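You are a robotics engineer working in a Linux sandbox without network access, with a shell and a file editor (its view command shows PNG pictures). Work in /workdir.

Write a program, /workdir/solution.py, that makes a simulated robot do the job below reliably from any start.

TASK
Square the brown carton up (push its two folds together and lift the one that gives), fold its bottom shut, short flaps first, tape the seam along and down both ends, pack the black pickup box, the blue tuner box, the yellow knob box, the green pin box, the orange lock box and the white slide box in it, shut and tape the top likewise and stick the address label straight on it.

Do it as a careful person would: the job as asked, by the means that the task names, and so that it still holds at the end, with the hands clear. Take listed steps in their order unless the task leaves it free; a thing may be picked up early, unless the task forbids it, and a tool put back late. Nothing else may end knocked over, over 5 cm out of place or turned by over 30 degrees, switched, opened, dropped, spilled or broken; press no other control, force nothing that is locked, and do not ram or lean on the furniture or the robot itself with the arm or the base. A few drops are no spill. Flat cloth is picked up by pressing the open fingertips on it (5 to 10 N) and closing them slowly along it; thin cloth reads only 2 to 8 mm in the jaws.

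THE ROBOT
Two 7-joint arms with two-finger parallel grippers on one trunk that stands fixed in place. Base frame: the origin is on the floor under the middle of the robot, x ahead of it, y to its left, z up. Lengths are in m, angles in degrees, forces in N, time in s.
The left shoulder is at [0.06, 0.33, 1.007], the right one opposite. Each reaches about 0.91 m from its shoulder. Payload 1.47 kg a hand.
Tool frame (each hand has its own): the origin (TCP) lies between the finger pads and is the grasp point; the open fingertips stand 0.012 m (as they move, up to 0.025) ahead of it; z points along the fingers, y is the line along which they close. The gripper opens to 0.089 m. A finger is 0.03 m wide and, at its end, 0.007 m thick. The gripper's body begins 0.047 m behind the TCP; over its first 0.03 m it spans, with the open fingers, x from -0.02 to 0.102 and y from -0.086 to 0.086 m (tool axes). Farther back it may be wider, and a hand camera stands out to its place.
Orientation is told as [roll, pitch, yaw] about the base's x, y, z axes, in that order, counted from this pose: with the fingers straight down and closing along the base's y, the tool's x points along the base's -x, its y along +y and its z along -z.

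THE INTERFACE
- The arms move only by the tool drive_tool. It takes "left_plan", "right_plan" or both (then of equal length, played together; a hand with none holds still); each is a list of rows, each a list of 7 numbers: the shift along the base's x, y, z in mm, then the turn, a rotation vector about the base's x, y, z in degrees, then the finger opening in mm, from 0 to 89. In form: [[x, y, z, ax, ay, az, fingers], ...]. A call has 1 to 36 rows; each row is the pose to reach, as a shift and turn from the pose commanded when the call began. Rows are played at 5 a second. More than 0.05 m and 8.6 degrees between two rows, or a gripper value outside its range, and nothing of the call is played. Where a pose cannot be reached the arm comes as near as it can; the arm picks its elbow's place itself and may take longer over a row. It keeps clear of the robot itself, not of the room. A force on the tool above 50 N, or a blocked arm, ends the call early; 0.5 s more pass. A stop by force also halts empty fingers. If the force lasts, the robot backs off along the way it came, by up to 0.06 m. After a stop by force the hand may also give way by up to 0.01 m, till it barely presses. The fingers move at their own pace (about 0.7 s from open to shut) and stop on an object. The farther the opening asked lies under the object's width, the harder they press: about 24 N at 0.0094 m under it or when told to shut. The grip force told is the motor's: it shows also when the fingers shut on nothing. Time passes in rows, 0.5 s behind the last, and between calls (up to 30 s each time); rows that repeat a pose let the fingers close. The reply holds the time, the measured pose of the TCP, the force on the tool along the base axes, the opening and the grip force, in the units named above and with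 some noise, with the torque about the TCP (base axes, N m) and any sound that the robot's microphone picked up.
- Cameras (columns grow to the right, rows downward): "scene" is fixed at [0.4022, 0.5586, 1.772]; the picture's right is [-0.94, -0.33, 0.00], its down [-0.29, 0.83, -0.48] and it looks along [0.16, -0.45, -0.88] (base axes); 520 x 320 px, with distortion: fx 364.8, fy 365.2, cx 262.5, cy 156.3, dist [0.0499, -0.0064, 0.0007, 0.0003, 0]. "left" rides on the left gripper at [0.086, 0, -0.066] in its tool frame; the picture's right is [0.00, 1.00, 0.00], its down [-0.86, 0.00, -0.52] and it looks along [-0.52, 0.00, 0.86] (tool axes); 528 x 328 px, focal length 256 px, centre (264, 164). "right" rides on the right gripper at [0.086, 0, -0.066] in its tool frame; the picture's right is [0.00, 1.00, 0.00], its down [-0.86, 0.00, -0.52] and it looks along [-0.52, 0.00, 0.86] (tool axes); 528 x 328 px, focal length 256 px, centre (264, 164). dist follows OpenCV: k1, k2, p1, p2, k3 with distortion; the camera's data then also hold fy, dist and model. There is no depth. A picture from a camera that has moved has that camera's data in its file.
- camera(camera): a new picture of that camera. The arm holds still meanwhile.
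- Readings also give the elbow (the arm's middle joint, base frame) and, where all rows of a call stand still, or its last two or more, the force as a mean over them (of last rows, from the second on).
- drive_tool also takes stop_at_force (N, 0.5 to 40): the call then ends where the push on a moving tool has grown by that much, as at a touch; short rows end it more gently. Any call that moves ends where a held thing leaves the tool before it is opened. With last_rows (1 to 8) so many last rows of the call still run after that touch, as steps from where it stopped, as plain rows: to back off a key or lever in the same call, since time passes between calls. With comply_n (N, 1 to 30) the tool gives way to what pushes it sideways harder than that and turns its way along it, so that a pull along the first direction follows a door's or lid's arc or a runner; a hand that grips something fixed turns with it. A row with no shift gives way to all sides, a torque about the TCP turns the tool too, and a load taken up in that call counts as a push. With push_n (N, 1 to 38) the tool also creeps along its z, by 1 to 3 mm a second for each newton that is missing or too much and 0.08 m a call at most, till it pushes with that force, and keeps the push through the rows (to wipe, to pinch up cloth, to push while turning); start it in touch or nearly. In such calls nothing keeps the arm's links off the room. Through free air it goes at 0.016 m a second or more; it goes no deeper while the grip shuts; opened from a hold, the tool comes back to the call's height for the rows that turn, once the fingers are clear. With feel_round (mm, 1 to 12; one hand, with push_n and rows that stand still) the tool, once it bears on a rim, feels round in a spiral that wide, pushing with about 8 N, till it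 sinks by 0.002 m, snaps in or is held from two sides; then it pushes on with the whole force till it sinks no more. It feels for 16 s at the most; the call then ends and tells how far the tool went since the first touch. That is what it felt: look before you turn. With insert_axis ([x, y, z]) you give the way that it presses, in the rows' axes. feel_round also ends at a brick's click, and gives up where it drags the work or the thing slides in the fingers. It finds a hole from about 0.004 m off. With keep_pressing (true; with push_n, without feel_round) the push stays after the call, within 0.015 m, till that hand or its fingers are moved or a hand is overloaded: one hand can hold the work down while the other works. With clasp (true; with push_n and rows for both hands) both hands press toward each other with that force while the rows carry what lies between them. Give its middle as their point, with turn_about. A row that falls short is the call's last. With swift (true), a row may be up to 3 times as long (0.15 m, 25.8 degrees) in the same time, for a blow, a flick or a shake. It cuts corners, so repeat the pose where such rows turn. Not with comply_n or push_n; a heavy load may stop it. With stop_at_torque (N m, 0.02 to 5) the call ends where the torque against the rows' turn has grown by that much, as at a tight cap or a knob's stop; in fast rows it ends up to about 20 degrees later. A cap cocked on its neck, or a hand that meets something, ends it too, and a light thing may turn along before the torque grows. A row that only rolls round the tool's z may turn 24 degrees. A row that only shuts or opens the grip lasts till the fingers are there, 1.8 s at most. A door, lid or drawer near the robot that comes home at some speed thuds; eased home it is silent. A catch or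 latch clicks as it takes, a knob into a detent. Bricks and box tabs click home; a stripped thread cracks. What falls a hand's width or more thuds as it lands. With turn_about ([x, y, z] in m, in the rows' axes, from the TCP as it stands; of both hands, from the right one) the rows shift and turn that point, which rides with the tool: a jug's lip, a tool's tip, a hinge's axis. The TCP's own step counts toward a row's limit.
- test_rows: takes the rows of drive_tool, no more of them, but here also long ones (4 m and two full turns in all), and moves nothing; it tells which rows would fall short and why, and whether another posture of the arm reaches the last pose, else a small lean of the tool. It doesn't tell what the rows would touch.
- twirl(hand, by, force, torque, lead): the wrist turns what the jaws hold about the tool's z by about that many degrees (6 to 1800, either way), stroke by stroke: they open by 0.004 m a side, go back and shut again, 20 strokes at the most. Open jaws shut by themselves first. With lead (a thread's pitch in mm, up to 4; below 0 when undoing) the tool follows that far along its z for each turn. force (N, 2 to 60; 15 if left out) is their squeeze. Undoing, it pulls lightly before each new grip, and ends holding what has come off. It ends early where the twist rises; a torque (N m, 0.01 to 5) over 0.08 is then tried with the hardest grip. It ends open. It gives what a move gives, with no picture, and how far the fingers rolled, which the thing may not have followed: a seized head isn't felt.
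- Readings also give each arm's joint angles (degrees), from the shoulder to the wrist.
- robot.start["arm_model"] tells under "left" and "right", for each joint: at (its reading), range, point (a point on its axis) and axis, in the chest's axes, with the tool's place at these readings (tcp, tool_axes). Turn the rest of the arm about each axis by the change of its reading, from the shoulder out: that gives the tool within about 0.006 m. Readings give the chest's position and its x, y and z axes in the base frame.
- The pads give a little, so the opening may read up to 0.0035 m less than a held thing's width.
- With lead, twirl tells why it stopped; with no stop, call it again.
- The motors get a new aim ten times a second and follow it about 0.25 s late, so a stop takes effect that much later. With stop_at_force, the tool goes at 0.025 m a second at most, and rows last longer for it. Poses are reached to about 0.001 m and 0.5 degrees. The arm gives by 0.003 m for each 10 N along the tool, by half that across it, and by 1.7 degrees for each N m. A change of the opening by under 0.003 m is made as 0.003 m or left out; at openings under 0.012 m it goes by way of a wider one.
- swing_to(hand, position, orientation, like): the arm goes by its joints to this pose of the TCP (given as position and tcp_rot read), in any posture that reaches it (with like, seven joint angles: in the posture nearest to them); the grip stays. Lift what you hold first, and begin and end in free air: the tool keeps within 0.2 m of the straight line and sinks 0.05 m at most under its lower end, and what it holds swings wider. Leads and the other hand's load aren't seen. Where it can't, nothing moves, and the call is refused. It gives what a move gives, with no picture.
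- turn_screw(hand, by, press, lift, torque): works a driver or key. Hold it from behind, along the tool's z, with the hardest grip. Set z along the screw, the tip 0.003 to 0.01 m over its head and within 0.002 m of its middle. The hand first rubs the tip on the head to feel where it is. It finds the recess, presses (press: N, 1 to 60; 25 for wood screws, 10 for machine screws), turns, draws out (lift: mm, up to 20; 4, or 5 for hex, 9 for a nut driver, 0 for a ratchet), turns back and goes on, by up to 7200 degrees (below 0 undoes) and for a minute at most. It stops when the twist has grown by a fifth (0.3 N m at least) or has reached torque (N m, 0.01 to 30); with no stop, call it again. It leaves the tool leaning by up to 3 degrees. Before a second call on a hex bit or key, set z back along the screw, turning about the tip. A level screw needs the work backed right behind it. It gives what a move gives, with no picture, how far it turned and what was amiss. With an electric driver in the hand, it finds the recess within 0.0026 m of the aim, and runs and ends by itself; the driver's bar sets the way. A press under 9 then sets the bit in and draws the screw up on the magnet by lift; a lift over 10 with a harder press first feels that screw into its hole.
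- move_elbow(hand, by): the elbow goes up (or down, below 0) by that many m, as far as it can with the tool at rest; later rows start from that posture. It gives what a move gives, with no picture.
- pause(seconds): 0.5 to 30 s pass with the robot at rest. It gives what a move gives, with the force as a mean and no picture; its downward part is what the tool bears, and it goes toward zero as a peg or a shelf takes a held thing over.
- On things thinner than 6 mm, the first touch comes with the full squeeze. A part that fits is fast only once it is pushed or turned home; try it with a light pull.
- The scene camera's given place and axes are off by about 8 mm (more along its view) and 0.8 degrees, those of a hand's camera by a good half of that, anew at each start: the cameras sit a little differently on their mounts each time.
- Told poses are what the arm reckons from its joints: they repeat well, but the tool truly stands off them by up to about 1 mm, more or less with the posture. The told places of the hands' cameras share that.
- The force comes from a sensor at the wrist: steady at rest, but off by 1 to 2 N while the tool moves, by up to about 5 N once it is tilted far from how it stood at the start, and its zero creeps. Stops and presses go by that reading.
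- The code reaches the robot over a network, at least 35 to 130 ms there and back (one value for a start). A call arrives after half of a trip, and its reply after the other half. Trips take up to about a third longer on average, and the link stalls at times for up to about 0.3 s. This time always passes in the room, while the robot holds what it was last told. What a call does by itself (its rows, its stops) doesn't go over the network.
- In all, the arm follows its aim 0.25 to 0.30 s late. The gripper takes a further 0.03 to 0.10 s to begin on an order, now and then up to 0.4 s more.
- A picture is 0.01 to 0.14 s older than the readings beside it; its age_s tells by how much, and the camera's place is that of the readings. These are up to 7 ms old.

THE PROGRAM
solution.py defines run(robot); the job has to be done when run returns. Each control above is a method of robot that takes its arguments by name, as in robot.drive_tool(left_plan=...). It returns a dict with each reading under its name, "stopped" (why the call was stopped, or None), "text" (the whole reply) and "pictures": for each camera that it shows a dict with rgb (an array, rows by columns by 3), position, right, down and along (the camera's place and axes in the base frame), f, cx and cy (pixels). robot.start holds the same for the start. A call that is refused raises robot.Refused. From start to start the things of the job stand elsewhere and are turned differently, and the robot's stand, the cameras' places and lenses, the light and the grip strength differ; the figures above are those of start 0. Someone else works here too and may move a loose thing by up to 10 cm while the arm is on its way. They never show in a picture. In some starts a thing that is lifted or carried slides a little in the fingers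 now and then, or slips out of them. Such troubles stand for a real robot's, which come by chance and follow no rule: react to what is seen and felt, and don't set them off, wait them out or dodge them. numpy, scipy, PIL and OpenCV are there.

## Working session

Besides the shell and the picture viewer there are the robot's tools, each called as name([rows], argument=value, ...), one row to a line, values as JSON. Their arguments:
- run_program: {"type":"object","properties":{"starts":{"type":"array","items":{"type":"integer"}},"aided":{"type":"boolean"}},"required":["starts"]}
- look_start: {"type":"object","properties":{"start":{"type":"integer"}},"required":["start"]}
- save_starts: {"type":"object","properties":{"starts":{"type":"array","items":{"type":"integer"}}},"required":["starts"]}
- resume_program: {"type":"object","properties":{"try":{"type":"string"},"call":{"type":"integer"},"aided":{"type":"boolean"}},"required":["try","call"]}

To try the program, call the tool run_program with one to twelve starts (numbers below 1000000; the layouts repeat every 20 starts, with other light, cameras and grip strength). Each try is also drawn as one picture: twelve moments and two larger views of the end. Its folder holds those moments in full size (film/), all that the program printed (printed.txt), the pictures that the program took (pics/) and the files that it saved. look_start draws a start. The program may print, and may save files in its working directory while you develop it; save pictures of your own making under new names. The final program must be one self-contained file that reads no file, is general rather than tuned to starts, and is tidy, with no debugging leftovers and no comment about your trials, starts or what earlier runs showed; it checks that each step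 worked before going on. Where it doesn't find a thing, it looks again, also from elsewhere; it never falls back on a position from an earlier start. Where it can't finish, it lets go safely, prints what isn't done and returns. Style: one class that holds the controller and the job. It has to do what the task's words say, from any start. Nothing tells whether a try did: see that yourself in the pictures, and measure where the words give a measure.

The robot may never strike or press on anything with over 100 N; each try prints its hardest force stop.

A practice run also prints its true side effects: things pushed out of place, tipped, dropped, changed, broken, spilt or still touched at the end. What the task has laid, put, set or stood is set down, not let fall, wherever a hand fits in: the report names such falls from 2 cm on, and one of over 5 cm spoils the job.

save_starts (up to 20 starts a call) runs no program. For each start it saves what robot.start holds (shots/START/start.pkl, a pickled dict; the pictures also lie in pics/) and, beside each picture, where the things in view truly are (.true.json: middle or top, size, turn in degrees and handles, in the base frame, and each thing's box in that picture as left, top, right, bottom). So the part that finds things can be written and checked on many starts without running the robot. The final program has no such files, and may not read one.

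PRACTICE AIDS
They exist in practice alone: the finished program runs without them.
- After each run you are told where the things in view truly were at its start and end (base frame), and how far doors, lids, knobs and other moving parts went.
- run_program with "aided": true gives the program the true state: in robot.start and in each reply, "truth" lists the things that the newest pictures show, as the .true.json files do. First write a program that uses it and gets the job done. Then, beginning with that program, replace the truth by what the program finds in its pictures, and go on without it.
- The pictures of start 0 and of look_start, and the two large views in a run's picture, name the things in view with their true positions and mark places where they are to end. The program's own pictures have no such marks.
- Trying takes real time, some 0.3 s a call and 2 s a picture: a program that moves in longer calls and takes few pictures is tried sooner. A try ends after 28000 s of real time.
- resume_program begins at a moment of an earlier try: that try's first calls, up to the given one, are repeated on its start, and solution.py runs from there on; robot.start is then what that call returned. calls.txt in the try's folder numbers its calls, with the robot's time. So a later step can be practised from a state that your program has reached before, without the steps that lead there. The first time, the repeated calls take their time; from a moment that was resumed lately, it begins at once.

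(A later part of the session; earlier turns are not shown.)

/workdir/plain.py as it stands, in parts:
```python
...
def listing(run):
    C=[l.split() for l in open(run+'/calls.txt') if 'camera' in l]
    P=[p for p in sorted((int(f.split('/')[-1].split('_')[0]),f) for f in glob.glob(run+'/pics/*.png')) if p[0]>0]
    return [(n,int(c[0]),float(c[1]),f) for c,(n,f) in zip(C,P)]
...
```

```bash
cd /workdir && cat pm.py && grep -n "def \|^class " solution.py | sed -n 1,200p | tr '\n' ';' | cut -c1-9000
```

```text
"""python pm.py RUN t0 t1 [cams] [width]: montage of a plain run's pictures between these times."""
import sys; from plain import *
run=glob.glob(f'runs/{sys.argv[1]}*')[0]; t0,t1=map(float,sys.argv[2:4]); cams=(sys.argv[4:]+['lrs'])[0]; W=int((sys.argv[5:]+[260])[0]); H=W*328//528
ims=[]
for n,call,t,f in listing(run):
    c=f.split('_')[-1][0]
    if t0<=t<=t1 and c in cams:
        im=cv2.resize(np.uint8(255*(cv2.imread(f)/255)**.8),(W,H),interpolation=cv2.INTER_AREA); cv2.putText(im,f'{n} {c} #{call} {t:.0f}',(2,12),0,.45,(0,255,255),1); ims.append(im)
k=min(len(ims),1560//W); print(len(ims)); ims=ims[:k*(1100//H)]
while len(ims)%k: ims.append(ims[0]*0)
cv2.imwrite('m.png',np.vstack([np.hstack(ims[i:i+k]) for i in range(0,len(ims),k)]))
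24:def vec(*parts):;28:def unit(v):;32:def sind(angle):;36:def cosd(angle):;40:def level(heading):;45:def heading_of(v):;49:def wrap(angle, period=360):;53:def at_height(point, z):;57:def turn(axis, angle):;61:def turn_between(a, b):;66:def frame(z, x):;77:def shifted(pose, by):;81:def opened(pose, opening):;85:def backed(pose, by):;89:def carried(pose, pivot, rotation, to):;94:def between(a, b, share):;99:def subdivide(paths, step, angle):;111:def tip_lead(opening):;116:def view_pose(target, distance, azimuth, elevation, roll=0):;124:def touching(axes, point, normal, opening=0):;154:def spin(axis, angles):;165:def joint_signs(hand):;169:def chain(hand, q):;183:def postures(hand, pose, step=6):;199:    def triad(a, b):;212:def joint_room(q):;216:def jacobian(hand, places, links, tcp):;222:def follow(hand, q, poses):;237:def balls(hand, q, opening):;249:def ball_gap(a, b):;254:def block_gap(some_balls, block):;266:def shortfall(room, wanted):;271:def strain(hand, q):;288:def develop(data, camera, arms):;306:def edge_fields(rgb, clear):;317:def sight_rays(picture, pixels):;322:def project(picture, points):;327:def mount(picture, error):;333:def crossing(a, b, pixels_a, pixels_b):;342:def mount_errors(pictures):;357:    def crossings(errors):;362:    def misfit(errors):;375:def sample(image, pixels):;387:def slab_edges(halves, spacing):;399:def hidden(picture, points, slabs):;409:def in_view(picture, points, slabs):;415:def edge_match(model, edges, pictures, states, blur, others):;435:def fit(model, pictures, guess, spread, others=NO_SLABS, edges=None, draws=1, leads=4):;443:    def ranked(state, reach, count, blur):;450:    def refined(state, rounds):;477:def wood_pixels(picture):;485:def wood_colour(pictures):;490:def coloured(picture, colour):;495:def colour_share(pictures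, colour, points, others):;502:def colour_spots(pictures, colour, ground, half, middle, reach, others):;522:def colour_bar(pictures, colour, half_length, middle, reach, others):;569:def outline_edges(points):;585:def gun_slabs(centres, axes):;589:def lying_gun_slabs(states):;595:def fallen_gun_slabs(handle, bar, states):;601:def gun_seats(states):;606:def held_gun_slabs(pose, states):;612:def carton_slabs(states):;639:def carton_spread(state, place, heading, shear, flaps):;647:def block_slabs(half, states):;653:def top_points(block, count=12):;658:def apart(block, other):;663:def corners(centres, axes, halves):;667:def bounding_block(points, heading):;672:def carton_block(state):;696:class CartonPacker:;699:    def __init__(self, robot):;716:    def measured(self, hand):;720:    def width(self, hand):;723:    def force(self, hand):;726:    def joints(self, hand):;729:    def resync(self, hand):;734:    def play(self, paths, step=0.04, angle=8.0, rest=0, loose=False, **options):;765:    def go(self, hand, *poses, **options):;768:    def shift(self, hand, by, **options):;771:    def grip(self, hand, opening):;775:    def wait(self, seconds):;778:    def hold(self, hand, opening, least, most, what):;786:    def release(self, opening, *hands):;791:    def still_held(self):;803:    def body(self, hand, q=None):;809:    def room(self, shapes, touched=()):;820:    def is_barred(self, hand, q):;824:    def rate(self, hand, path, touched):;842:    def choose(self, path, options, **touched):;867:    def enter(self, path, options, **touched):;879:    def home(hand):;884:    def raised(self, hand, q, by):;890:    def route(self, hand, a, b, other):;914:    def ways_to(self, goals):;933:    def travel(self, goals):;944:    def swing(self, hand, q):;952:    def park(self, *hands):;957: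    def pictures(self, *cameras):;962:    def corrected(self, pictures):;968:    def calibrate(self, pictures):;976:    def look(self, target, distance=0.36, hands=HANDS, other_way=0):;978:        def path(hand, option):;987:    def survey_pictures(self):;991:            def path(hand, _):;1000:    def search(self, name, find, target, hands=HANDS):;1008:    def boxes(self):;1012:    def in_the_way(self, but=None):;1022:    def block_fits(self, pictures, colour, ground, half, middle, reach, others, propped=False):;1035:    def likeliest(self, found, enough=0.33):;1039:    def find_label(self, pictures, middle, reach, ground='black'):;1042:    def find_box(self, name, pictures, middle, reach):;1044:        def fits(propped):;1053:    def watch_boxes(self, pictures):;1061:    def box_is_at(self, name, pictures, block, slack):;1070:    def best_gun(self, pictures, others, tries, **effort):;1072:        def evidence(one):;1082:    def find_gun(self, pictures, middle, reach):;1089:    def find_fallen_gun(self, pictures, middle):;1097:    def refind_gun(self):;1103:    def find_gun_seat(self):;1113:    def find_carton(self, pictures, guesses, reach):;1124:    def carton_is_there(self):;1133:    def steps(self):;1134:        def shut(end):;1147:    def run(self):;1155:    def insist(self, what, step):;1169:    def is_missed(self, place, seen):;1176:    def confirm(self, name, place, seen):;1180:    def recover(self):;1185:    def free_hands(self):;1199:    def finish(self):;1204:    def survey(self):;1206:        def found(name, find, target, reach):;1210:        def find_flat_carton(others, target, reach):;1231:    def set_label(self, label):;1238:    def set_carton(self, state):;1248:    def changed(self, **changes):;1255:    def see_carton(self, **changes):;1257:        def find(pictures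, reach):;1265:    def see_box(self, name):;1266:        def find(pictures, reach):;1272:    def best_hand(self, path, options, **touched):;1276:    def approach(self, path, options, **touched):;1282:    def on_carton(self, along, across, up):;1285:    def both(self, pose, values, **options):;1289:    def fold_pose(self, hand, stance, hold, angle=2, squeeze=0.0, up=0.0):;1306:    def squaring_path(self, hand, stance):;1310:    def make_room(self):;1317:        def room(shape, state):;1321:        def cost(move):;1340:    def slide(self, point, by, opening, **touched):;1342:        def path(hand, camera):;1357:    def half_open(self):;1361:    def square_up(self):;1363:        def move(stops, **options):;1386:    def prise(self, move):;1388:        def span():;1392:        def push():;1408:    def pinch_upright(self, option, shear, to, heading):;1423:    def half_side(self, angle):;1427:    def sprung_shear(self):;1431:    def raising_path(self, hand, option):;1436:    def stand_up(self):;1441:        def right_path(hand, option):;1461:        def pose(hand, angle):;1474:    def pinch(self, hand):;1477:    def let_go(self, *hands):;1481:    def fold_short_flaps(self):;1485:        def pose(hand, option, angle, up=0.0):;1496:        def path(hand, option):;1515:    def flap_pose(self, kind, hand, option, angle, face):;1529:    def bend_flaps(self, kind, first, last, rest, hold, tilts):;1533:        def path(hand, option):;1537:        def pose(hand, angle):;1552:    def fold_long_flaps(self):;1558:    def spread_flaps(self):;1568:    def press(self, hand, direction, force, unloaded, give):;1583:    def set_gun(self, gun):;1590:    def see_gun(self):;1591:        def find(pictures, reach):;1599:    def gun_grasp(self, tilt=42, camera=1, back=0.052):;1607:    def roller_pose(self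, along, up):;1612:    def gun_route(self):;1624:    def see_gun_seat(self):;1631:    def take_gun(self):;1648:    def lay_gun_down(self):;1661:    def put_gun_back(self):;1674:    def drag_gun(self):;1685:        def gun(swing, share):;1690:        def room(swing):;1694:        def path(hand, option):;1715:    def tape_half(self):;1717:        def hold(option, up, opening=40):;1722:        def path(hand, option):;1751:    def end_taping(self):;1755:    def roll(self, first, last, direction, force, unloaded):;1768:    def turn_carton(self, quarter):;1777:        def pose(hand, option, left, out=-0.002, up=0.0):;1785:        def path(hand, option):;
```

```bash
cd /workdir && cat plain.py; sed -n 1960,2136p solution.py
```

```text
"""Pictures of a plain (unlogged) run."""
import glob,json
from vd import *
from eyes import *
np.set_printoptions(linewidth=200,suppress=True)
def listing(run):
    C=[l.split() for l in open(run+'/calls.txt') if 'camera' in l]
    P=[p for p in sorted((int(f.split('/')[-1].split('_')[0]),f) for f in glob.glob(run+'/pics/*.png')) if p[0]>0]
    return [(n,int(c[0]),float(c[1]),f) for c,(n,f) in zip(C,P)]
def tool(p): R=p['told'][1]@CAMERA_AXES.T; return p['told'][0]-R@CAMERA_AT,R
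def pic(f):
    d=json.load(open(f[:-3]+'json')); d['rgb']=cv2.imread(f)[:,:,::-1]; c=f.split('_')[-1][:-4]; arms=[]
    if c!='scene':
        R=np.column_stack([d['right'],d['down'],d['along']])@CAMERA_AXES.T; t=d['position']-R@CAMERA_AT
        arms=[(*(t+R@(0,s*o,.024-b)),r) for o,b,r in((.025,.06,.022),(.006,.033,.015),(.001,.011,.011)) for s in(1,-1)]
    return develop(d,c,np.array(arms))
def setup(run):
    from job import Job
    s=Job.__new__(Job); L=listing(run); s.blocks={}; s.fallen=set(); f=run+'/cal.pkl'
    if not os.path.exists(f):
        P=[pic(l[3]) for l in L[:15]]; s.calibrate([p for p in P if p['camera']!='scene']+[max([p for p in P if p['camera']=='scene'],key=lambda p:len(wood_pixels(p)))]); pickle.dump(s.cameras,open(f,'wb'))
    s.cameras=pickle.load(open(f,'rb')); F={l[0]:l[3] for l in L}
    return s,lambda *ns:s.corrected([pic(F[n]) for n in ns])
        del self.blocks[name]

    def put_in(self, name):
        """Takes the box to its place in the carton; if that suits the arms better, by way of another spot on the table."""
        self.see_box(name)
        centre, _, half = self.blocks[name]
        awry = self.is_tipped(name) or centre[2] - half[2] > TABLE + 0.002
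        cost, way = (math.inf, None) if awry else self.packing_way(name, self.blocks[name])
        if cost > 6:
            moving_cost, moving = self.moving_way(name, self.blocks['carton'], lambda place: self.packing_way(name, place)[0])
            if moving_cost < cost:
                self.carry(*moving)
                cost, way = self.packing_way(name, self.blocks[name])
        if cost > 40:
            raise RuntimeError('no hand can take it there')
        self.carry(*way)

    def carry(self, name, place, hand, path, options, touched):
        """Takes the box along the path, sets it down gently and makes sure that it is at its place."""
        poses = path(hand, self.enter(path, {hand: options}, **touched, **{name: 0})[hand])
        self.confirm(f'the {name} box', self.blocks[name][0], self.box_is_at(name, self.pictures(hand), self.blocks[name], 0.007))
        width = poses[-1][2]
        self.go(hand, poses[1], step=0.02, stop_at_force=12)
        self.hold(hand, width - 10, width - 5, width + 3, 'the box')
        self.fallen.add(name)
        poses = [opened(pose, width - 10) for pose in poses]
        try:
            self.go(hand, *poses[2:-1], step=0.025)
            moved = 'carton' in touched and self.is_missed(self.middle, self.carton_is_there())
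            if not moved and not self.go(hand, shifted(poses[-1], 0.016 * Z), step=0.02, stop_at_force=8):
                self.go(hand, shifted(poses[-1], -0.008 * Z), step=0.003, stop_at_force=3)
            if self.aim[hand][0][2] > poses[-1][0][2] + 0.045:
                self.go(hand, *poses[-2:1:-1], step=0.025)
                raise RuntimeError('the way to its place is not free')
        finally:
            self.blocks[name] = at_height(self.aim[hand][0], TABLE + place[2][2]), *place[1:]
        self.release(width + 7, hand)
        self.go(hand, opened(poses[-2], width + 7), step=0.02)
        self.blocks[name] = place
        if not self.box_is_at(name, self.pictures(hand), place, 0.012):
            raise RuntimeError(f'the {name} box is not at its place')
        self.fallen.discard(name)

    # ------------------------------------------------------------ the label

    def label_pinch(self, option):
        """The pose that pinches the strip of the label that hangs over the feeder's lip."""
        swing, offset, camera = option
        strip = self.label_axes @ turn(Y, 15)
        axes = strip @ frame(level(swing), camera * level(swing + 90))
        tip = self.label - STRIP / 2 * self.label_axes[:, 0] + strip @ vec(-0.0015 - 0.015 * abs(sind(swing)), offset, 0)
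        return tip - tip_lead(0) * axes[:, 2], axes, 0

    def laying_path(self, hand, spot):
        """Poses that set the far edge of the label on the carton and unroll the rest of it about that edge."""
        toward = -SIDE[hand] * self.along
        rotation = turn(Z, heading_of(toward)) @ turn(Y, 35) @ self.label_axes.T
        edge = spot + 1.5 * STRIP * toward
        arc = [edge + 1.97 * STRIP * (sind(angle) * Z - cosd(angle) * toward) for angle in (50, 40, 30, 20, 11)]
        pinched = self.label - STRIP / 2 * self.label_axes[:, 0]
        return [carried(self.label_grasp, pinched, rotation, point) for point in [arc[0] + 0.05 * Z] + arc]

    def peel(self, hand, option):
        """Pinches the label here and there a little above its plane, with a light pull each time.

        Tells whether it has left its backing."""
        ahead = self.label_axes[:, 0]
        for _ in range(14):
            pinch = self.label_pinch(option + self.random.uniform(-1, 1, 3) * (5, 0.005, 0))
            self.label_grasp = shifted(pinch, self.random.uniform(-0.001, 0.002) * ahead)
            grasp = shifted(self.label_grasp, self.random.uniform(0.0025, 0.005) * Z)
            for _ in range(2):
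                self.resync(hand)
                self.go(hand, opened(grasp, 24), step=0.01, rest=2)
            unloaded = self.force(hand)
            self.grip(hand, 0)
            free = abs(self.force(hand) - unloaded)[2] < 1.5
            for by in (0.0015, 0.0025):
                if free:
                    self.shift(hand, -by * ahead, rest=2)
                    free = abs((self.force(hand) - unloaded) @ ahead) < 1
            if free and self.width(hand) > 0.1:
                return True
            self.go(hand, grasp)
            self.grip(hand, 24)
        self.go(hand, backed(self.aim[hand], 0.05))
        return False

    def take_label(self):
        def path(hand, option):
            pinch = self.label_pinch(option)
            return [opened(backed(pinch, 0.05), 24), opened(pinch, 24), shifted(pinch, self.label_axes @ vec(-0.03, 0, 0.08))]

        if self.label_hand in self.busy:
            return
        place = self.label
        self.set_label(self.search('the label', lambda pictures, reach: self.find_label(pictures, place, (reach, reach)), place))
        ways = [(-15, 0.012), (15, -0.012), (0, 0), (-28, 0.018), (28, -0.018)]
        for _ in range(3):
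            options = [(*way, camera) for way in ways for camera in (1, -1)]
            _, hand = self.best_hand(path, dict.fromkeys(HANDS, options), feeder=0)
            option = self.enter(path, {hand: options}, feeder=0)[hand]
            if self.peel(hand, option):
                break
            ways.remove(option[:2])
        else:
            raise RuntimeError('the label does not come off its backing')
        self.label_hand, self.busy[hand] = hand, (0.1, 5)
        self.shift(hand, self.label_axes @ vec(-0.02, 0, 0.02), step=0.005)
        self.shift(hand, self.label_axes @ vec(-0.01, 0, 0.06), step=0.015)

    def lay_label(self, hand):
        """Lays the label on the carton, and pins it there with the other hand while the fingers come off its glue."""
        other, toward, spot = HANDS[hand == 'left'], -SIDE[hand] * self.along, self.on_carton(*LABEL_SPOT)
        poses = self.laying_path(hand, spot)

        def pin(option, up):
            tilt, camera = option
            axes = frame(-sind(tilt) * toward - cosd(tilt) * Z, camera * self.across)
            return touching(axes, spot + (0.018 - 0.007 * cosd(tilt) + 0.3 * up) * toward + up * Z, Z)

        def path(which, option):
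            return poses if which == hand else [shifted(pin(option, 0.07), -0.11 * self.across)] * 5 + [pin(option, 0)]

        option = self.approach(path, {hand: [0], other: [(tilt, camera) for tilt in (40, 50) for camera in (1, -1)]})[other]
        self.go(hand, poses[1], step=0.01)
        self.go(hand, *poses[2:], step=0.004, rest=1)
        self.go(other, pin(option, 0.012), step=0.015, rest=2)
        unloaded = self.force(other)
        self.go(other, pin(option, 0), step=0.003)
        self.press(other, -Z, 8, unloaded, 0.0005)
        self.wait(2)
        self.release(8, hand)
        self.go(hand, backed(self.aim[hand], 0.028), step=0.003)
        self.go(hand, backed(self.aim[hand], 0.06))
        self.go(other, pin(option, 0.07), step=0.015)

    def see_stuck_label(self):
        """The middle of the label on the carton, where it has to lie straight."""
        self.see_carton()
        top = self.on_carton(0, 0, SHUT + 0.001)
        centre, heading, _ = self.search('the label', lambda pictures, _: self.find_label(pictures, top, (0.11, 0.11), 'wood'), top)
        if abs(wrap(heading - self.heading, 90)) > 10:
            raise RuntimeError('the label is askew')
        return at_height(centre, top[2] - 0.001)

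    def stick_label(self):
        if self.label_hand in self.busy:
            self.lay_label(self.label_hand)
        self.label = self.see_stuck_label()

    def smooth_label(self):
        """Presses the label down all over with upright fingertips."""
        def dab(option, along, across, up):
            tilt, camera = option
            axes = frame(sind(tilt) * self.along - cosd(tilt) * Z, camera * self.across)
            return touching(axes, self.label + along * self.along + across * self.across + up * Z, Z)

        def path(hand, option):
            return [dab(option, 0, 0, 0.05), dab(option, -0.022, 0.02, 0), dab(option, 0.022, -0.02, 0)]

        options = [(tilt, camera) for tilt in (0, 8, -8) for camera in (1, -1)]
        _, hand = self.best_hand(path, dict.fromkeys(HANDS, options), carton=0, flaps=0)
        option = self.enter(path, {hand: options}, carton=0, flaps=0)[hand]
        unloaded = self.force(hand)
        for along in (0, 0.011, -0.011, 0.022, -0.022):
            for across in (0.02, -0.02):
                self.go(hand, dab(option, along, across, 0.025), step=0.015)
                self.go(hand, dab(option, along, across, -0.002), step=0.005)
                self.press(hand, -Z, 8, unloaded, 0.0004)
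                self.wait(1)
                self.shift(hand, 0.028 * Z, step=0.015)
        self.see_stuck_label()


def run(robot):
    CartonPacker(robot).run()
```

```bash
cd /workdir && sed -n 980,1030p runs/105_start215/calls.txt | cut -c1-170; echo; tail -75 runs/105_start216/calls.txt | cut -c1-170
```

```text
980 1518.8 s camera
981 1518.8 s camera
982 1518.9 s camera
983 1520.8 s swing_to
984 1522.3 s swing_to
985 1523.7 s swing_to
986 1525.1 s swing_to
987 1526.6 s swing_to
988 1528.0 s drive_tool
989 1529.2 s drive_tool
990 1531.0 s drive_tool
991 1532.0 s drive_tool
992 1533.5 s pause
993 1534.5 s drive_tool
994 1535.7 s drive_tool
995 1537.5 s drive_tool
996 1538.5 s drive_tool
997 1540.0 s pause
998 1541.0 s drive_tool
999 1543.2 s drive_tool
1000 1545.0 s drive_tool
1001 1546.0 s drive_tool
1002 1547.5 s pause
1003 1548.5 s drive_tool
1004 1549.7 s drive_tool
1005 1551.5 s drive_tool
1006 1553.0 s pause
1007 1554.0 s drive_tool
1008 1555.4 s drive_tool
1009 1557.2 s drive_tool
1010 1558.8 s pause
1011 1559.8 s drive_tool
1012 1561.0 s drive_tool
1013 1562.7 s drive_tool
1014 1563.7 s drive_tool
1015 1565.3 s pause
1016 1566.3 s drive_tool
1017 1567.7 s drive_tool
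1018 1569.5 s drive_tool
1019 1570.4 s drive_tool
1020 1572.0 s pause
1021 1573.0 s drive_tool
1022 1575.0 s drive_tool
1023 1576.8 s drive_tool
1024 1577.8 s drive_tool
1025 1579.3 s pause
1026 1580.3 s drive_tool
1027 1581.7 s drive_tool
1028 1583.5 s drive_tool
1029 1584.5 s drive_tool
1030 1586.0 s pause

1217 1888.5 s drive_tool
1218 1890.3 s drive_tool
1219 1891.3 s drive_tool
1220 1892.9 s pause
1221 1893.9 s drive_tool
1222 1895.1 s drive_tool
1223 1896.9 s drive_tool
1224 1897.9 s drive_tool
1225 1898.9 s drive_tool
1226 1900.4 s pause
1227 1901.4 s drive_tool
1228 1902.6 s drive_tool
1229 1904.4 s drive_tool
1230 1905.4 s drive_tool
1231 1906.4 s drive_tool
1232 1908.0 s pause
1233 1909.0 s drive_tool
1234 1910.4 s drive_tool
1235 1912.2 s drive_tool
1236 1913.2 s drive_tool
1237 1914.7 s pause
1238 1915.7 s drive_tool
1239 1916.9 s drive_tool
1240 1918.7 s drive_tool
1241 1919.7 s drive_tool
1242 1921.3 s pause
1243 1922.3 s drive_tool
1244 1923.7 s drive_tool
1245 1925.5 s drive_tool
1246 1926.5 s drive_tool
1247 1927.5 s drive_tool
1248 1929.0 s pause
1249 1930.0 s drive_tool
1250 1931.2 s drive_tool
1251 1933.0 s drive_tool
1252 1934.0 s drive_tool
1253 1935.6 s pause
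1254 1936.6 s drive_tool
1255 1938.0 s drive_tool
1256 1939.8 s drive_tool
1257 1940.8 s drive_tool
1258 1941.8 s drive_tool
1259 1943.3 s pause
1260 1944.3 s drive_tool
1261 1945.5 s drive_tool
1262 1947.3 s drive_tool
1263 1948.3 s drive_tool
1264 1949.9 s pause
1265 1950.9 s drive_tool
1266 1951.8 s swing_to
1267 1953.3 s swing_to
1268 1954.8 s swing_to
1269 1956.3 s swing_to
1270 1957.7 s swing_to
1271 1959.1 s drive_tool
1272 1959.2 s camera
1273 1959.3 s camera
1274 1959.4 s camera
1275 1960.8 s swing_to
1276 1961.7 s swing_to
1277 1963.1 s drive_tool
1278 1963.2 s camera
1279 1963.3 s camera
1280 1963.4 s camera
1281 1965.8 s drive_tool
1282 1967.2 s swing_to
1283 1969.4 s swing_to
1284 1970.8 s swing_to
1285 1972.1 s swing_to
1286 1973.5 s swing_to
1287 1974.9 s swing_to
1288 1976.3 s swing_to
1289 1977.7 s swing_to
1290 1979.1 s swing_to
1291 1980.5 s swing_to
```

```bash
cd /workdir && cat > /tmp/t.py <<'E'
from plain import *
ims=[]
for s in range(210,222):
    run=f'runs/105_start{s}'
    P=sorted((int(f.split('/')[-1].split('_')[0]),f) for f in glob.glob(run+'/pics/*.png'))
    print(s,[ (n,f.split('_')[-1][0]) for n,f in P[-15:]])
E
PYTHONPATH=.:$PYTHONPATH python /tmp/t.py; sed -n 955,1007p solution.py
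```

```text
210 [(953, 'l'), (954, 'r'), (955, 's'), (974, 'l'), (975, 'r'), (976, 's'), (980, 'l'), (981, 'r'), (982, 's'), (1049, 'l'), (1050, 'r'), (1051, 's'), (1055, 'l'), (1056, 'r'), (1057, 's')]
211 [(949, 'r'), (967, 'r'), (969, 'r'), (971, 'r'), (980, 'r'), (981, 's'), (987, 'l'), (988, 'r'), (989, 's'), (994, 'l'), (995, 'r'), (996, 's'), (1026, 'l'), (1027, 'r'), (1028, 's')]
212 [(1029, 'l'), (1030, 'r'), (1031, 's'), (1050, 'l'), (1051, 'r'), (1052, 's'), (1056, 'l'), (1057, 'r'), (1058, 's'), (1122, 'l'), (1123, 'r'), (1124, 's'), (1128, 'l'), (1129, 'r'), (1130, 's')]
213 [(1020, 'l'), (1021, 'r'), (1022, 's'), (1039, 'l'), (1040, 'r'), (1041, 's'), (1045, 'l'), (1046, 'r'), (1047, 's'), (1111, 'l'), (1112, 'r'), (1113, 's'), (1117, 'l'), (1118, 'r'), (1119, 's')]
214 [(1019, 'l'), (1020, 'r'), (1021, 's'), (1042, 'l'), (1043, 'r'), (1044, 's'), (1048, 'l'), (1049, 'r'), (1050, 's'), (1121, 'l'), (1122, 'r'), (1123, 's'), (1127, 'l'), (1128, 'r'), (1129, 's')]
215 [(985, 'l'), (986, 'r'), (987, 's'), (1006, 'l'), (1007, 'r'), (1008, 's'), (1014, 'l'), (1015, 'r'), (1016, 's'), (1081, 'l'), (1082, 'r'), (1083, 's'), (1087, 'l'), (1088, 'r'), (1089, 's')]
216 [(1212, 'l'), (1213, 'r'), (1214, 's'), (1235, 'l'), (1236, 'r'), (1237, 's'), (1241, 'l'), (1242, 'r'), (1243, 's'), (1310, 'l'), (1311, 'r'), (1312, 's'), (1316, 'l'), (1317, 'r'), (1318, 's')]
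217 [(1018, 'l'), (1019, 'r'), (1020, 's'), (1038, 'l'), (1039, 'r'), (1040, 's'), (1044, 'l'), (1045, 'r'), (1046, 's'), (1115, 'l'), (1116, 'r'), (1117, 's'), (1121, 'l'), (1122, 'r'), (1123, 's')]
218 [(1053, 'l'), (1054, 'r'), (1055, 's'), (1074, 'l'), (1075, 'r'), (1076, 's'), (1080, 'l'), (1081, 'r'), (1082, 's'), (1153, 'l'), (1154, 'r'), (1155, 's'), (1159, 'l'), (1160, 'r'), (1161, 's')]
219 [(1163, 'l'), (1164, 'r'), (1165, 's'), (1187, 'l'), (1188, 'r'), (1189, 's'), (1193, 'l'), (1194, 'r'), (1195, 's'), (1261, 'l'), (1262, 'r'), (1263, 's'), (1267, 'l'), (1268, 'r'), (1269, 's')]
220 [(1069, 'l'), (1070, 'r'), (1071, 's'), (1095, 'l'), (1096, 'r'), (1097, 's'), (1101, 'l'), (1102, 'r'), (1103, 's'), (1165, 'l'), (1166, 'r'), (1167, 's'), (1171, 'l'), (1172, 'r'), (1173, 's')]
221 [(1105, 'l'), (1106, 'r'), (1107, 's'), (1125, 'l'), (1126, 'r'), (1127, 's'), (1131, 'l'), (1132, 'r'), (1133, 's'), (1199, 'l'), (1200, 'r'), (1201, 's'), (1205, 'l'), (1206, 'r'), (1207, 's')]
    # ------------------------------------------------------------ looking

    def pictures(self, *cameras):
        arms = np.vstack([self.body(hand)[0] for hand in HANDS])
        pictures = [develop(self.robot.camera(camera=camera)['pictures'][camera], camera, arms) for camera in cameras]
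        return self.corrected(pictures) if self.cameras else pictures

    def corrected(self, pictures):
        for picture in pictures:
            error, picture['wood'] = self.cameras[picture['camera']]
            mount(picture, error)
        return pictures

    def calibrate(self, pictures):
        """Learns each camera's colour cast and how it sits on its mount."""
        woods = {camera: wood_colour([picture for picture in pictures if picture['camera'] == camera]) for camera in CAMERAS}
        for picture in pictures:
            picture['wood'] = woods[picture['camera']]
        self.cameras = {camera: (error, woods[camera]) for camera, error in mount_errors(pictures).items()}
        return self.corrected(pictures)

    def look(self, target, distance=0.36, hands=HANDS, other_way=0):
        """Pictures of the target from the hands' cameras and the scene's."""
        def path(hand, option):
            swing, elevation, roll = option
            return [view_pose(target, distance, heading_of(target - SHOULDER[hand]) + SIDE[hand] * swing, elevation, roll)]

        hands = [hand for hand in hands if hand not in self.busy]
        ways = np.roll([(25, 50), (0, 50), (25, 65), (0, 80), (0, 65), (-20, 55)], -3 * other_way, 0)
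        self.enter(path, {hand: [(*way, roll) for way in ways for roll in (0, 90, -90, 180)] for hand in hands})
        return self.pictures(*hands, 'scene')

    def survey_pictures(self):
        """Pictures of the whole bench from five sides with each hand, and the scene's least hidden one."""
        pictures, scenes = [], []
        for azimuth, elevation, roll in ((0, 80, -60), (35, 62, 60), (0, 60, 0), (-60, 65, 0), (-35, 60, 100)):
            def path(hand, _):
                target = vec(0.56, 0.08 if hand == 'left' else -0.33, TABLE)
                return [view_pose(target, 0.48, -SIDE[hand] * azimuth, elevation, -SIDE[hand] * roll)]

            self.enter(path, {hand: [0] for hand in HANDS})
            pictures += self.pictures(*HANDS)
            scenes += self.pictures('scene')
        return pictures + [max(scenes, key=lambda scene: len(wood_pixels(scene)))]

    def search(self, name, find, target, hands=HANDS):
        """What find(pictures, reach) tells, first from near the target, then from other sides and farther around it."""
        for other_way, (distance, reach) in enumerate(((0.36, 0.14), (0.45, 0.25), (None, 0.5))):
            found = find(self.look(target, distance, hands, other_way) if distance else self.survey_pictures(), reach)
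            if found is not None:
                return found
        raise RuntimeError(f'{name} is nowhere to be seen')
```

```bash
cd /workdir && cat > /tmp/t.py <<'E'
from plain import *
for name,starts in (('a',range(210,216)),('b',range(216,222))):
    rows=[]
    for s in starts:
        run=f'runs/105_start{s}'
        P=sorted((int(f.split('/')[-1].split('_')[0]),f) for f in glob.glob(run+'/pics/*.png'))
        sel=P[-6:-4]+P[-3:-1]
        ims=[]
        for n,f in sel:
            im=np.uint8(255*(cv2.imread(f)/255)**.8)[40:250,100:430]
            im=cv2.resize(im,None,fx=1.15,fy=1.15,interpolation=cv2.INTER_CUBIC); cv2.putText(im,f'{s} {n}{f.split("_")[-1][0]}',(2,14),0,.5,(0,255,255),1); ims.append(im)
        rows.append(np.hstack(ims))
    cv2.imwrite(f'end_{name}.png',np.vstack(rows))
E
PYTHONPATH=.:$PYTHONPATH python /tmp/t.py
```

```text
(no output)
```

View /workdir/end_a.png

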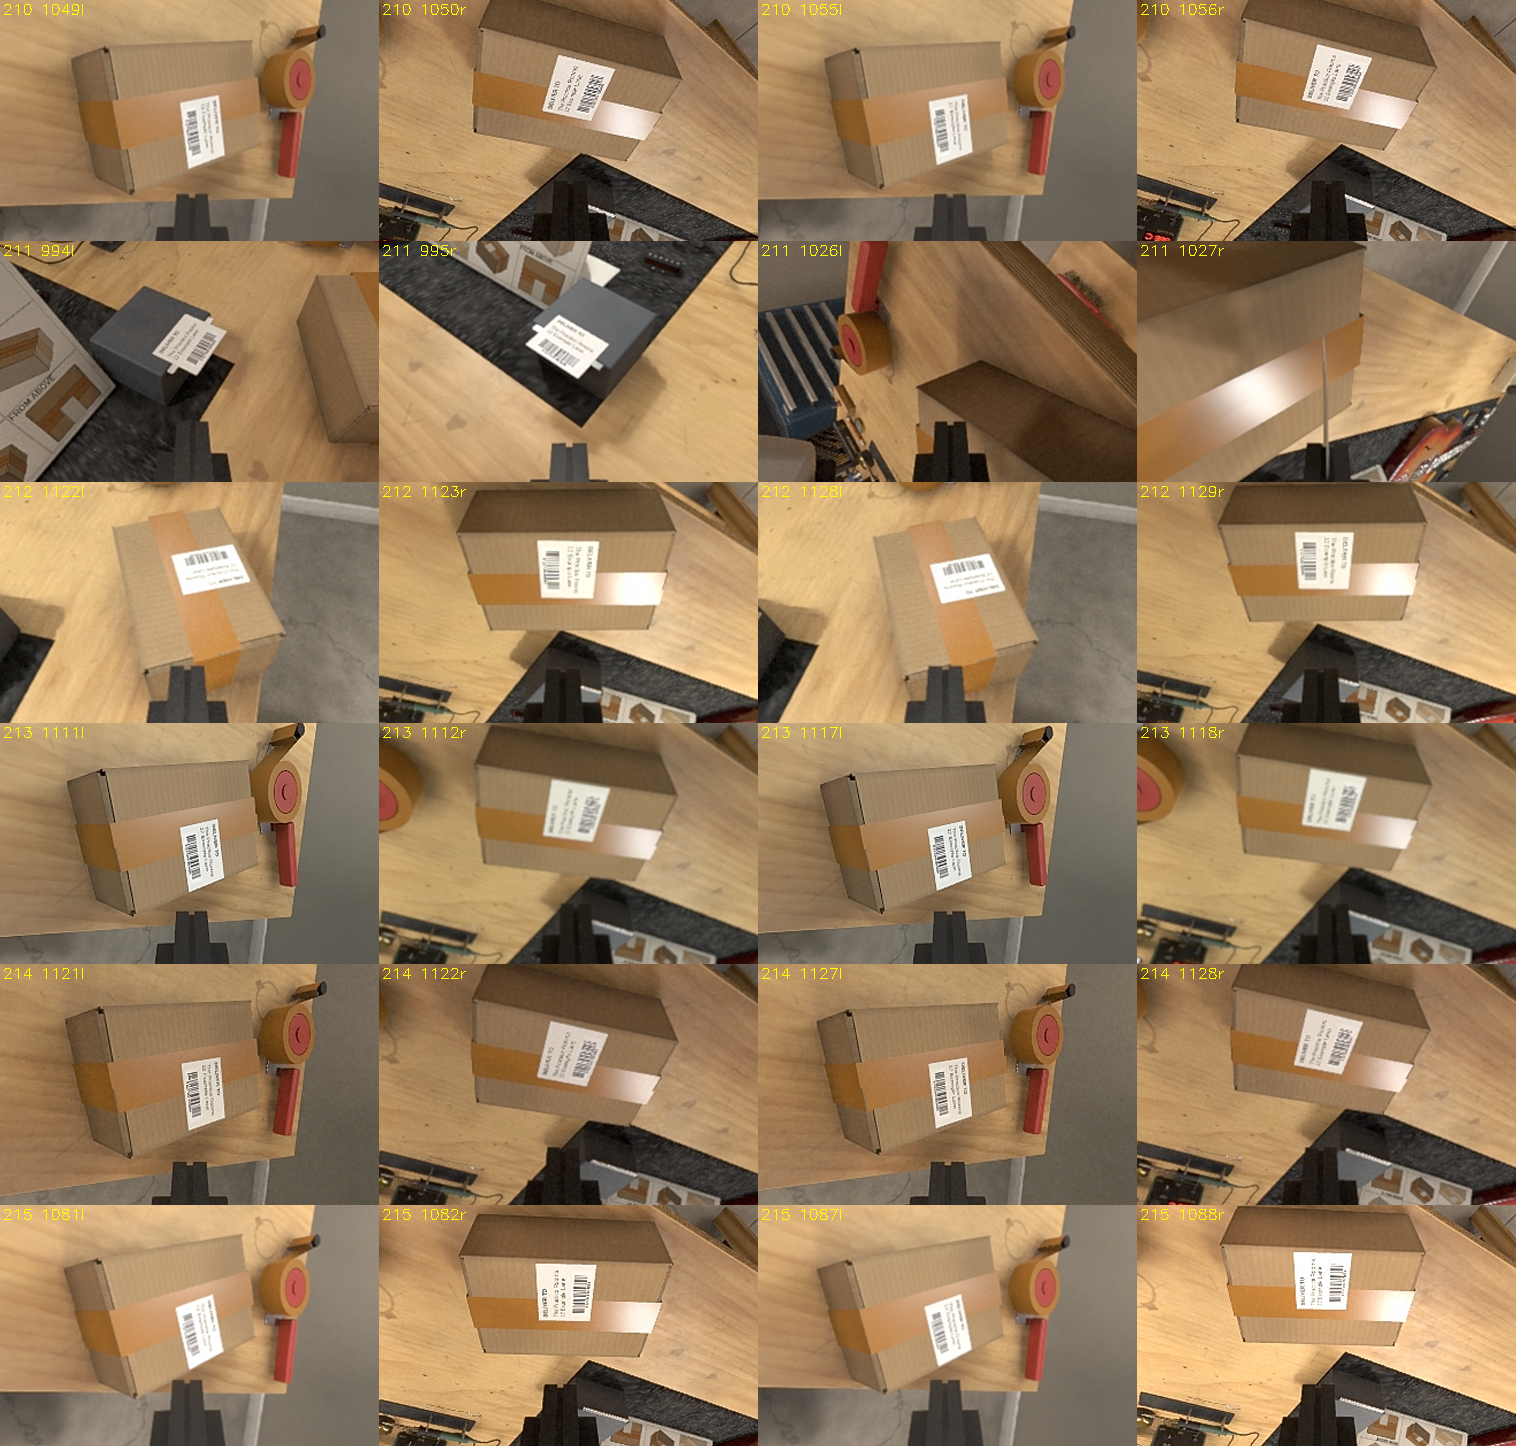

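View /workdir/end_b.png

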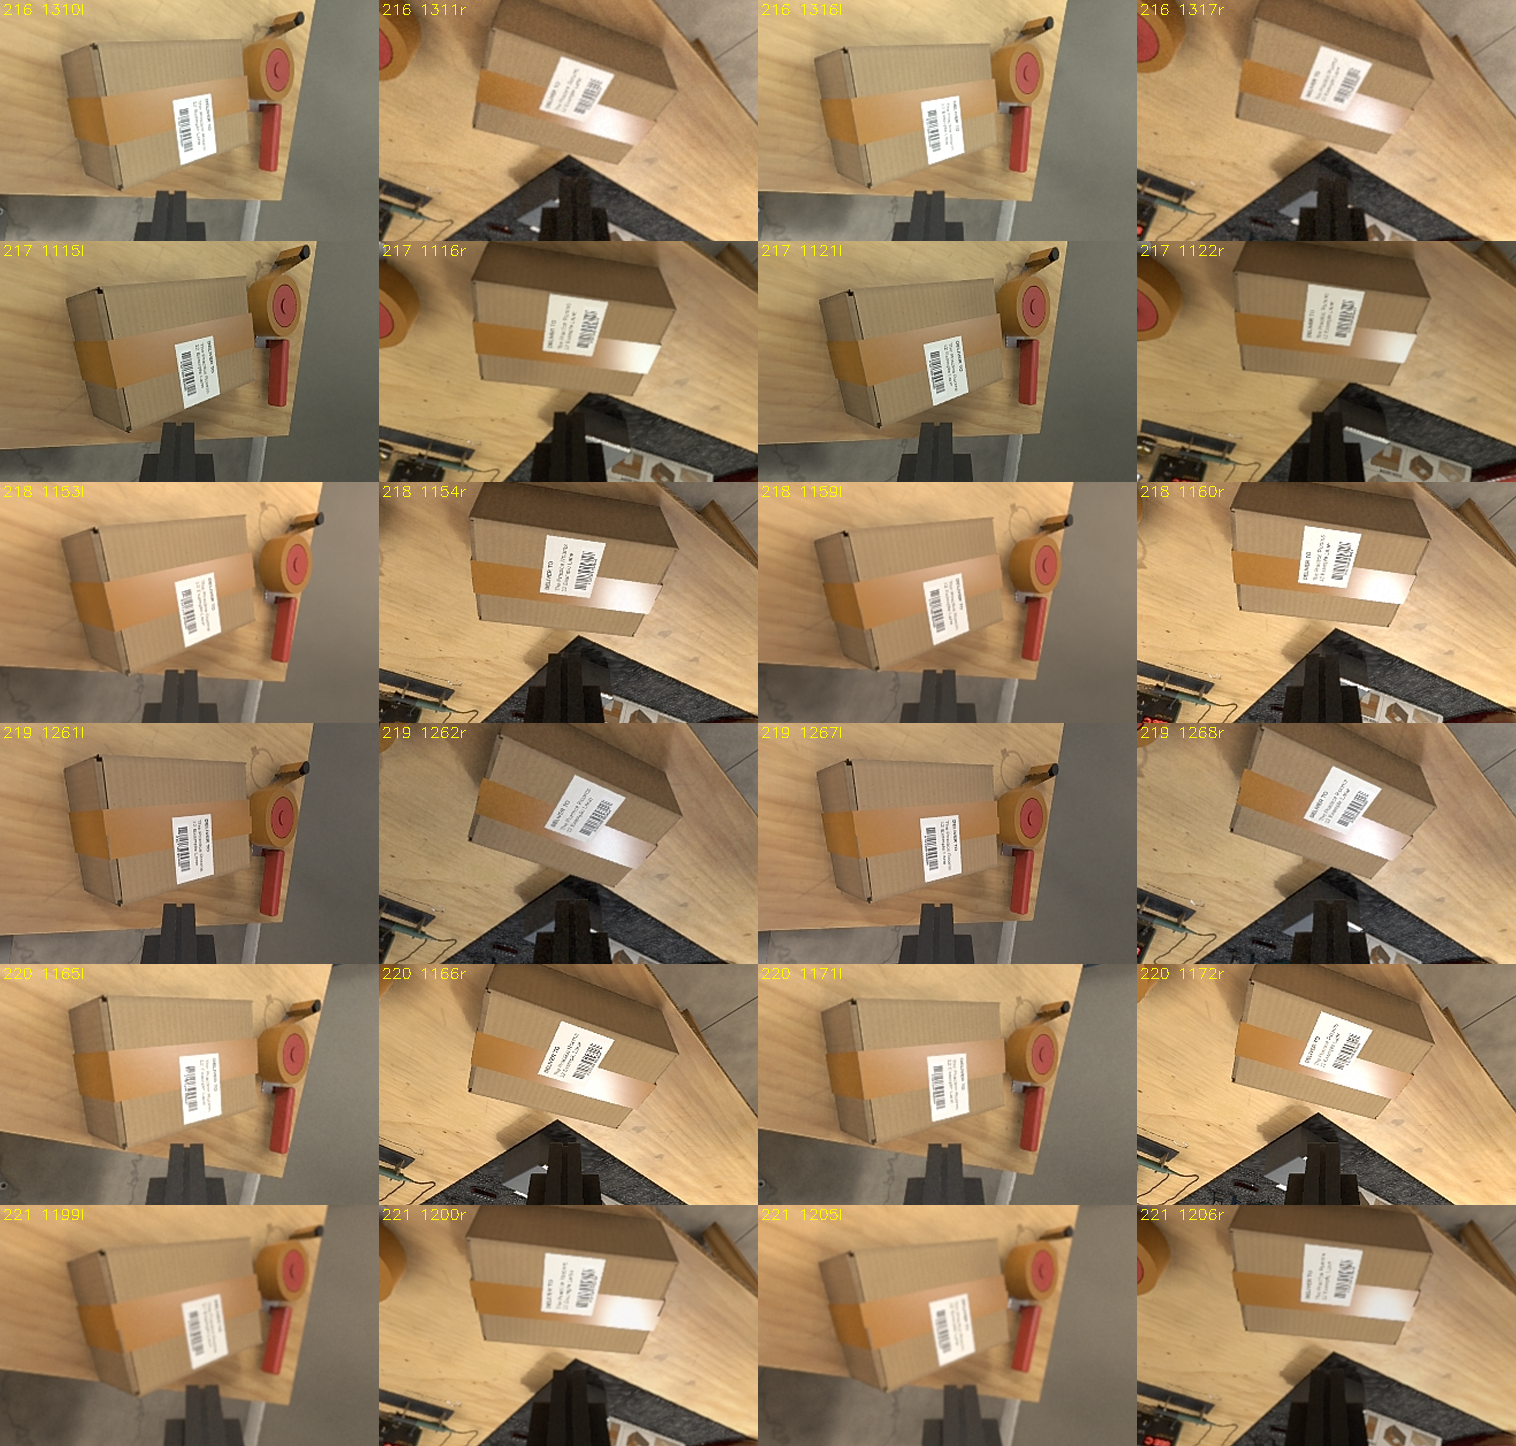

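```bash
cd /workdir && python pm.py 105_start210 420 1150 lr 156; sed -n 1133,1203p solution.py
```

```text
79
    def steps(self):
        def shut(end):
            return [(f'fold the short {end} flaps', self.fold_short_flaps), (f'fold the long {end} flaps', self.fold_long_flaps),
                    (f'tape the {end} from one end', self.tape_half), ('put the tape gun back', self.end_taping),
                    *[('give the carton a quarter turn', functools.partial(self.turn_carton, quarter)) for quarter in (1, 0)],
                    (f'tape the {end} from the other end', self.tape_half), ('put the tape gun back', self.end_taping)]

        return [('find the things', self.survey), ('square the carton up', self.square_up), ('stand it up', self.stand_up),
                *shut('bottom'), ('lay it on its side', self.lay_on_side), ('set it upright', self.set_upright),
                ('spread its flaps', self.spread_flaps),
                *[(f'pack the {name} box', functools.partial(self.pack, name)) for name in BOXES],
                *shut('top'), ('take the label', self.take_label), ('stick the label on', self.stick_label),
                ('smooth the label', self.smooth_label)]

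    def run(self):
        steps = self.steps()
        for k, (what, step) in enumerate(steps):
            if not self.insist(what, step):
                print('Not done:', ', '.join(what for what, _ in steps[k:]))
                break
        self.insist('clear the hands', self.finish)

    def insist(self, what, step):
        """Does the step, and after a mishap begins it again with a new look and in other postures. Tells whether it got done."""
        self.doubted = np.zeros(3)
        for attempt in range(12):
            self.whim = min(attempt, 3) / 2
            try:
                if attempt:
                    self.recover()
                step()
                return True
            except (RuntimeError, self.robot.Refused) as mishap:
                print(f'Could not {what}: {mishap}')
        return False

    def is_missed(self, place, seen):
        """Whether a thing isn't seen at its place, unless a new look has just found it there again."""
        missed = not seen and np.linalg.norm(place - self.doubted) > 0.005
        if missed:
            self.doubted = place
        return missed

    def confirm(self, name, place, seen):
        if self.is_missed(place, seen):
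            raise RuntimeError(f'{name} is not where it was')

    def recover(self):
        self.free_hands()
        if 'carton' in self.blocks:
            self.see_carton()

    def free_hands(self):
        """Sets down what the hands carry, but for the label, and takes them off the work."""
        for hand in HANDS:
            self.resync(hand)
        self.still_held()
        self.lay_gun_down()
        carrying = [hand for hand in self.busy if hand != self.label_hand]
        if carrying:
            self.play({hand: [shifted(self.aim[hand], -0.2 * Z)] for hand in carrying}, step=0.006, stop_at_force=4, loose=True)
            self.let_go(*carrying)
        for hand in HANDS:
            if self.aim[hand][0][2] < TABLE + 0.3:
                self.go(hand, backed(self.aim[hand], 0.03), shifted(backed(self.aim[hand], 0.03), 0.07 * Z), step=0.015, loose=True)

    def finish(self):
        self.label_hand = None
        self.put_gun_back()
        self.park(*HANDS)
```

View /workdir/m.png

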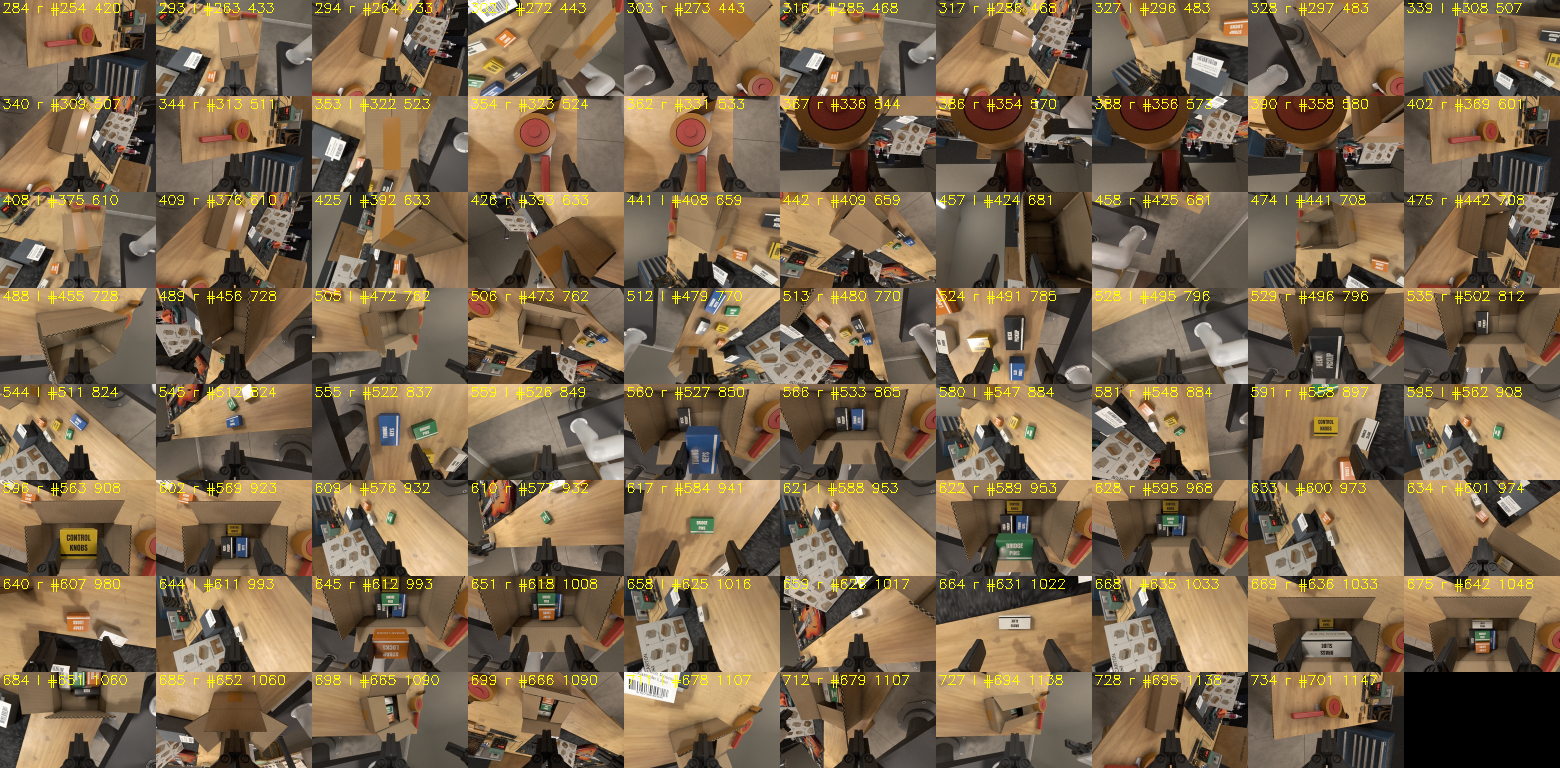

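```bash
cd /workdir && cat > /tmp/t.py <<'E'
from plain import *
def load(f): return cv2.imread(f)
out=[]
for s in [210]+list(range(212,222)):
    run=f'runs/105_start{s}'
    L=listing(run); H=[l for l in L if 'scene' not in l[3]]
    red=[];green=[]
    for l in H:
        im=load(l[3]).astype(float); b,g,r=im[...,0],im[...,1],im[...,2]
        red.append((((r>1.9*g)&(r>1.9*b)&(r>30)&(abs(g-b)<.2*r))[:,170:360]).mean()); 
        green.append((((g>1.3*r)&(g>1.1*b)&(g>30))[30:240,150:380]).sum())
    gun=[i for i,v in enumerate(red) if v>.15]
    gaps=[(H[b][2]-H[a][2],a,b) for a,b in zip(gun,gun[1:])]; _,a,b=max(gaps)
    # first left/right pair after the bottom taping
    k=next(i for i in range(a+1,b) if 'left' in H[i][3] and 'right' in H[i+1][3] and H[i+1][0]==H[i][0]+1)
    # last single hand picture of the packing
    nums={l[0] for l in L}
    singles=[i for i in range(a,b) if H[i][0]-1 not in nums and H[i][0]+1 not in nums and green[i]>60]
    j=singles[-1]
    row=[]
    for i in (k,k+1,j):
        im=np.uint8(255*(load(H[i][3])/255)**.7)[10:260,110:420]
        im=cv2.resize(im,(258,208),interpolation=cv2.INTER_AREA); cv2.putText(im,f'{s} {H[i][0]} t{H[i][2]:.0f}',(2,14),0,.5,(0,255,255),1); row.append(im)
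    out.append(np.hstack(row))
out.append(out[0]*0)
cv2.imwrite('m.png',np.vstack([np.hstack(out[i:i+2]) for i in range(0,12,2)]))
E
PYTHONPATH=.:$PYTHONPATH python /tmp/t.py
```

```text
(no output)
```

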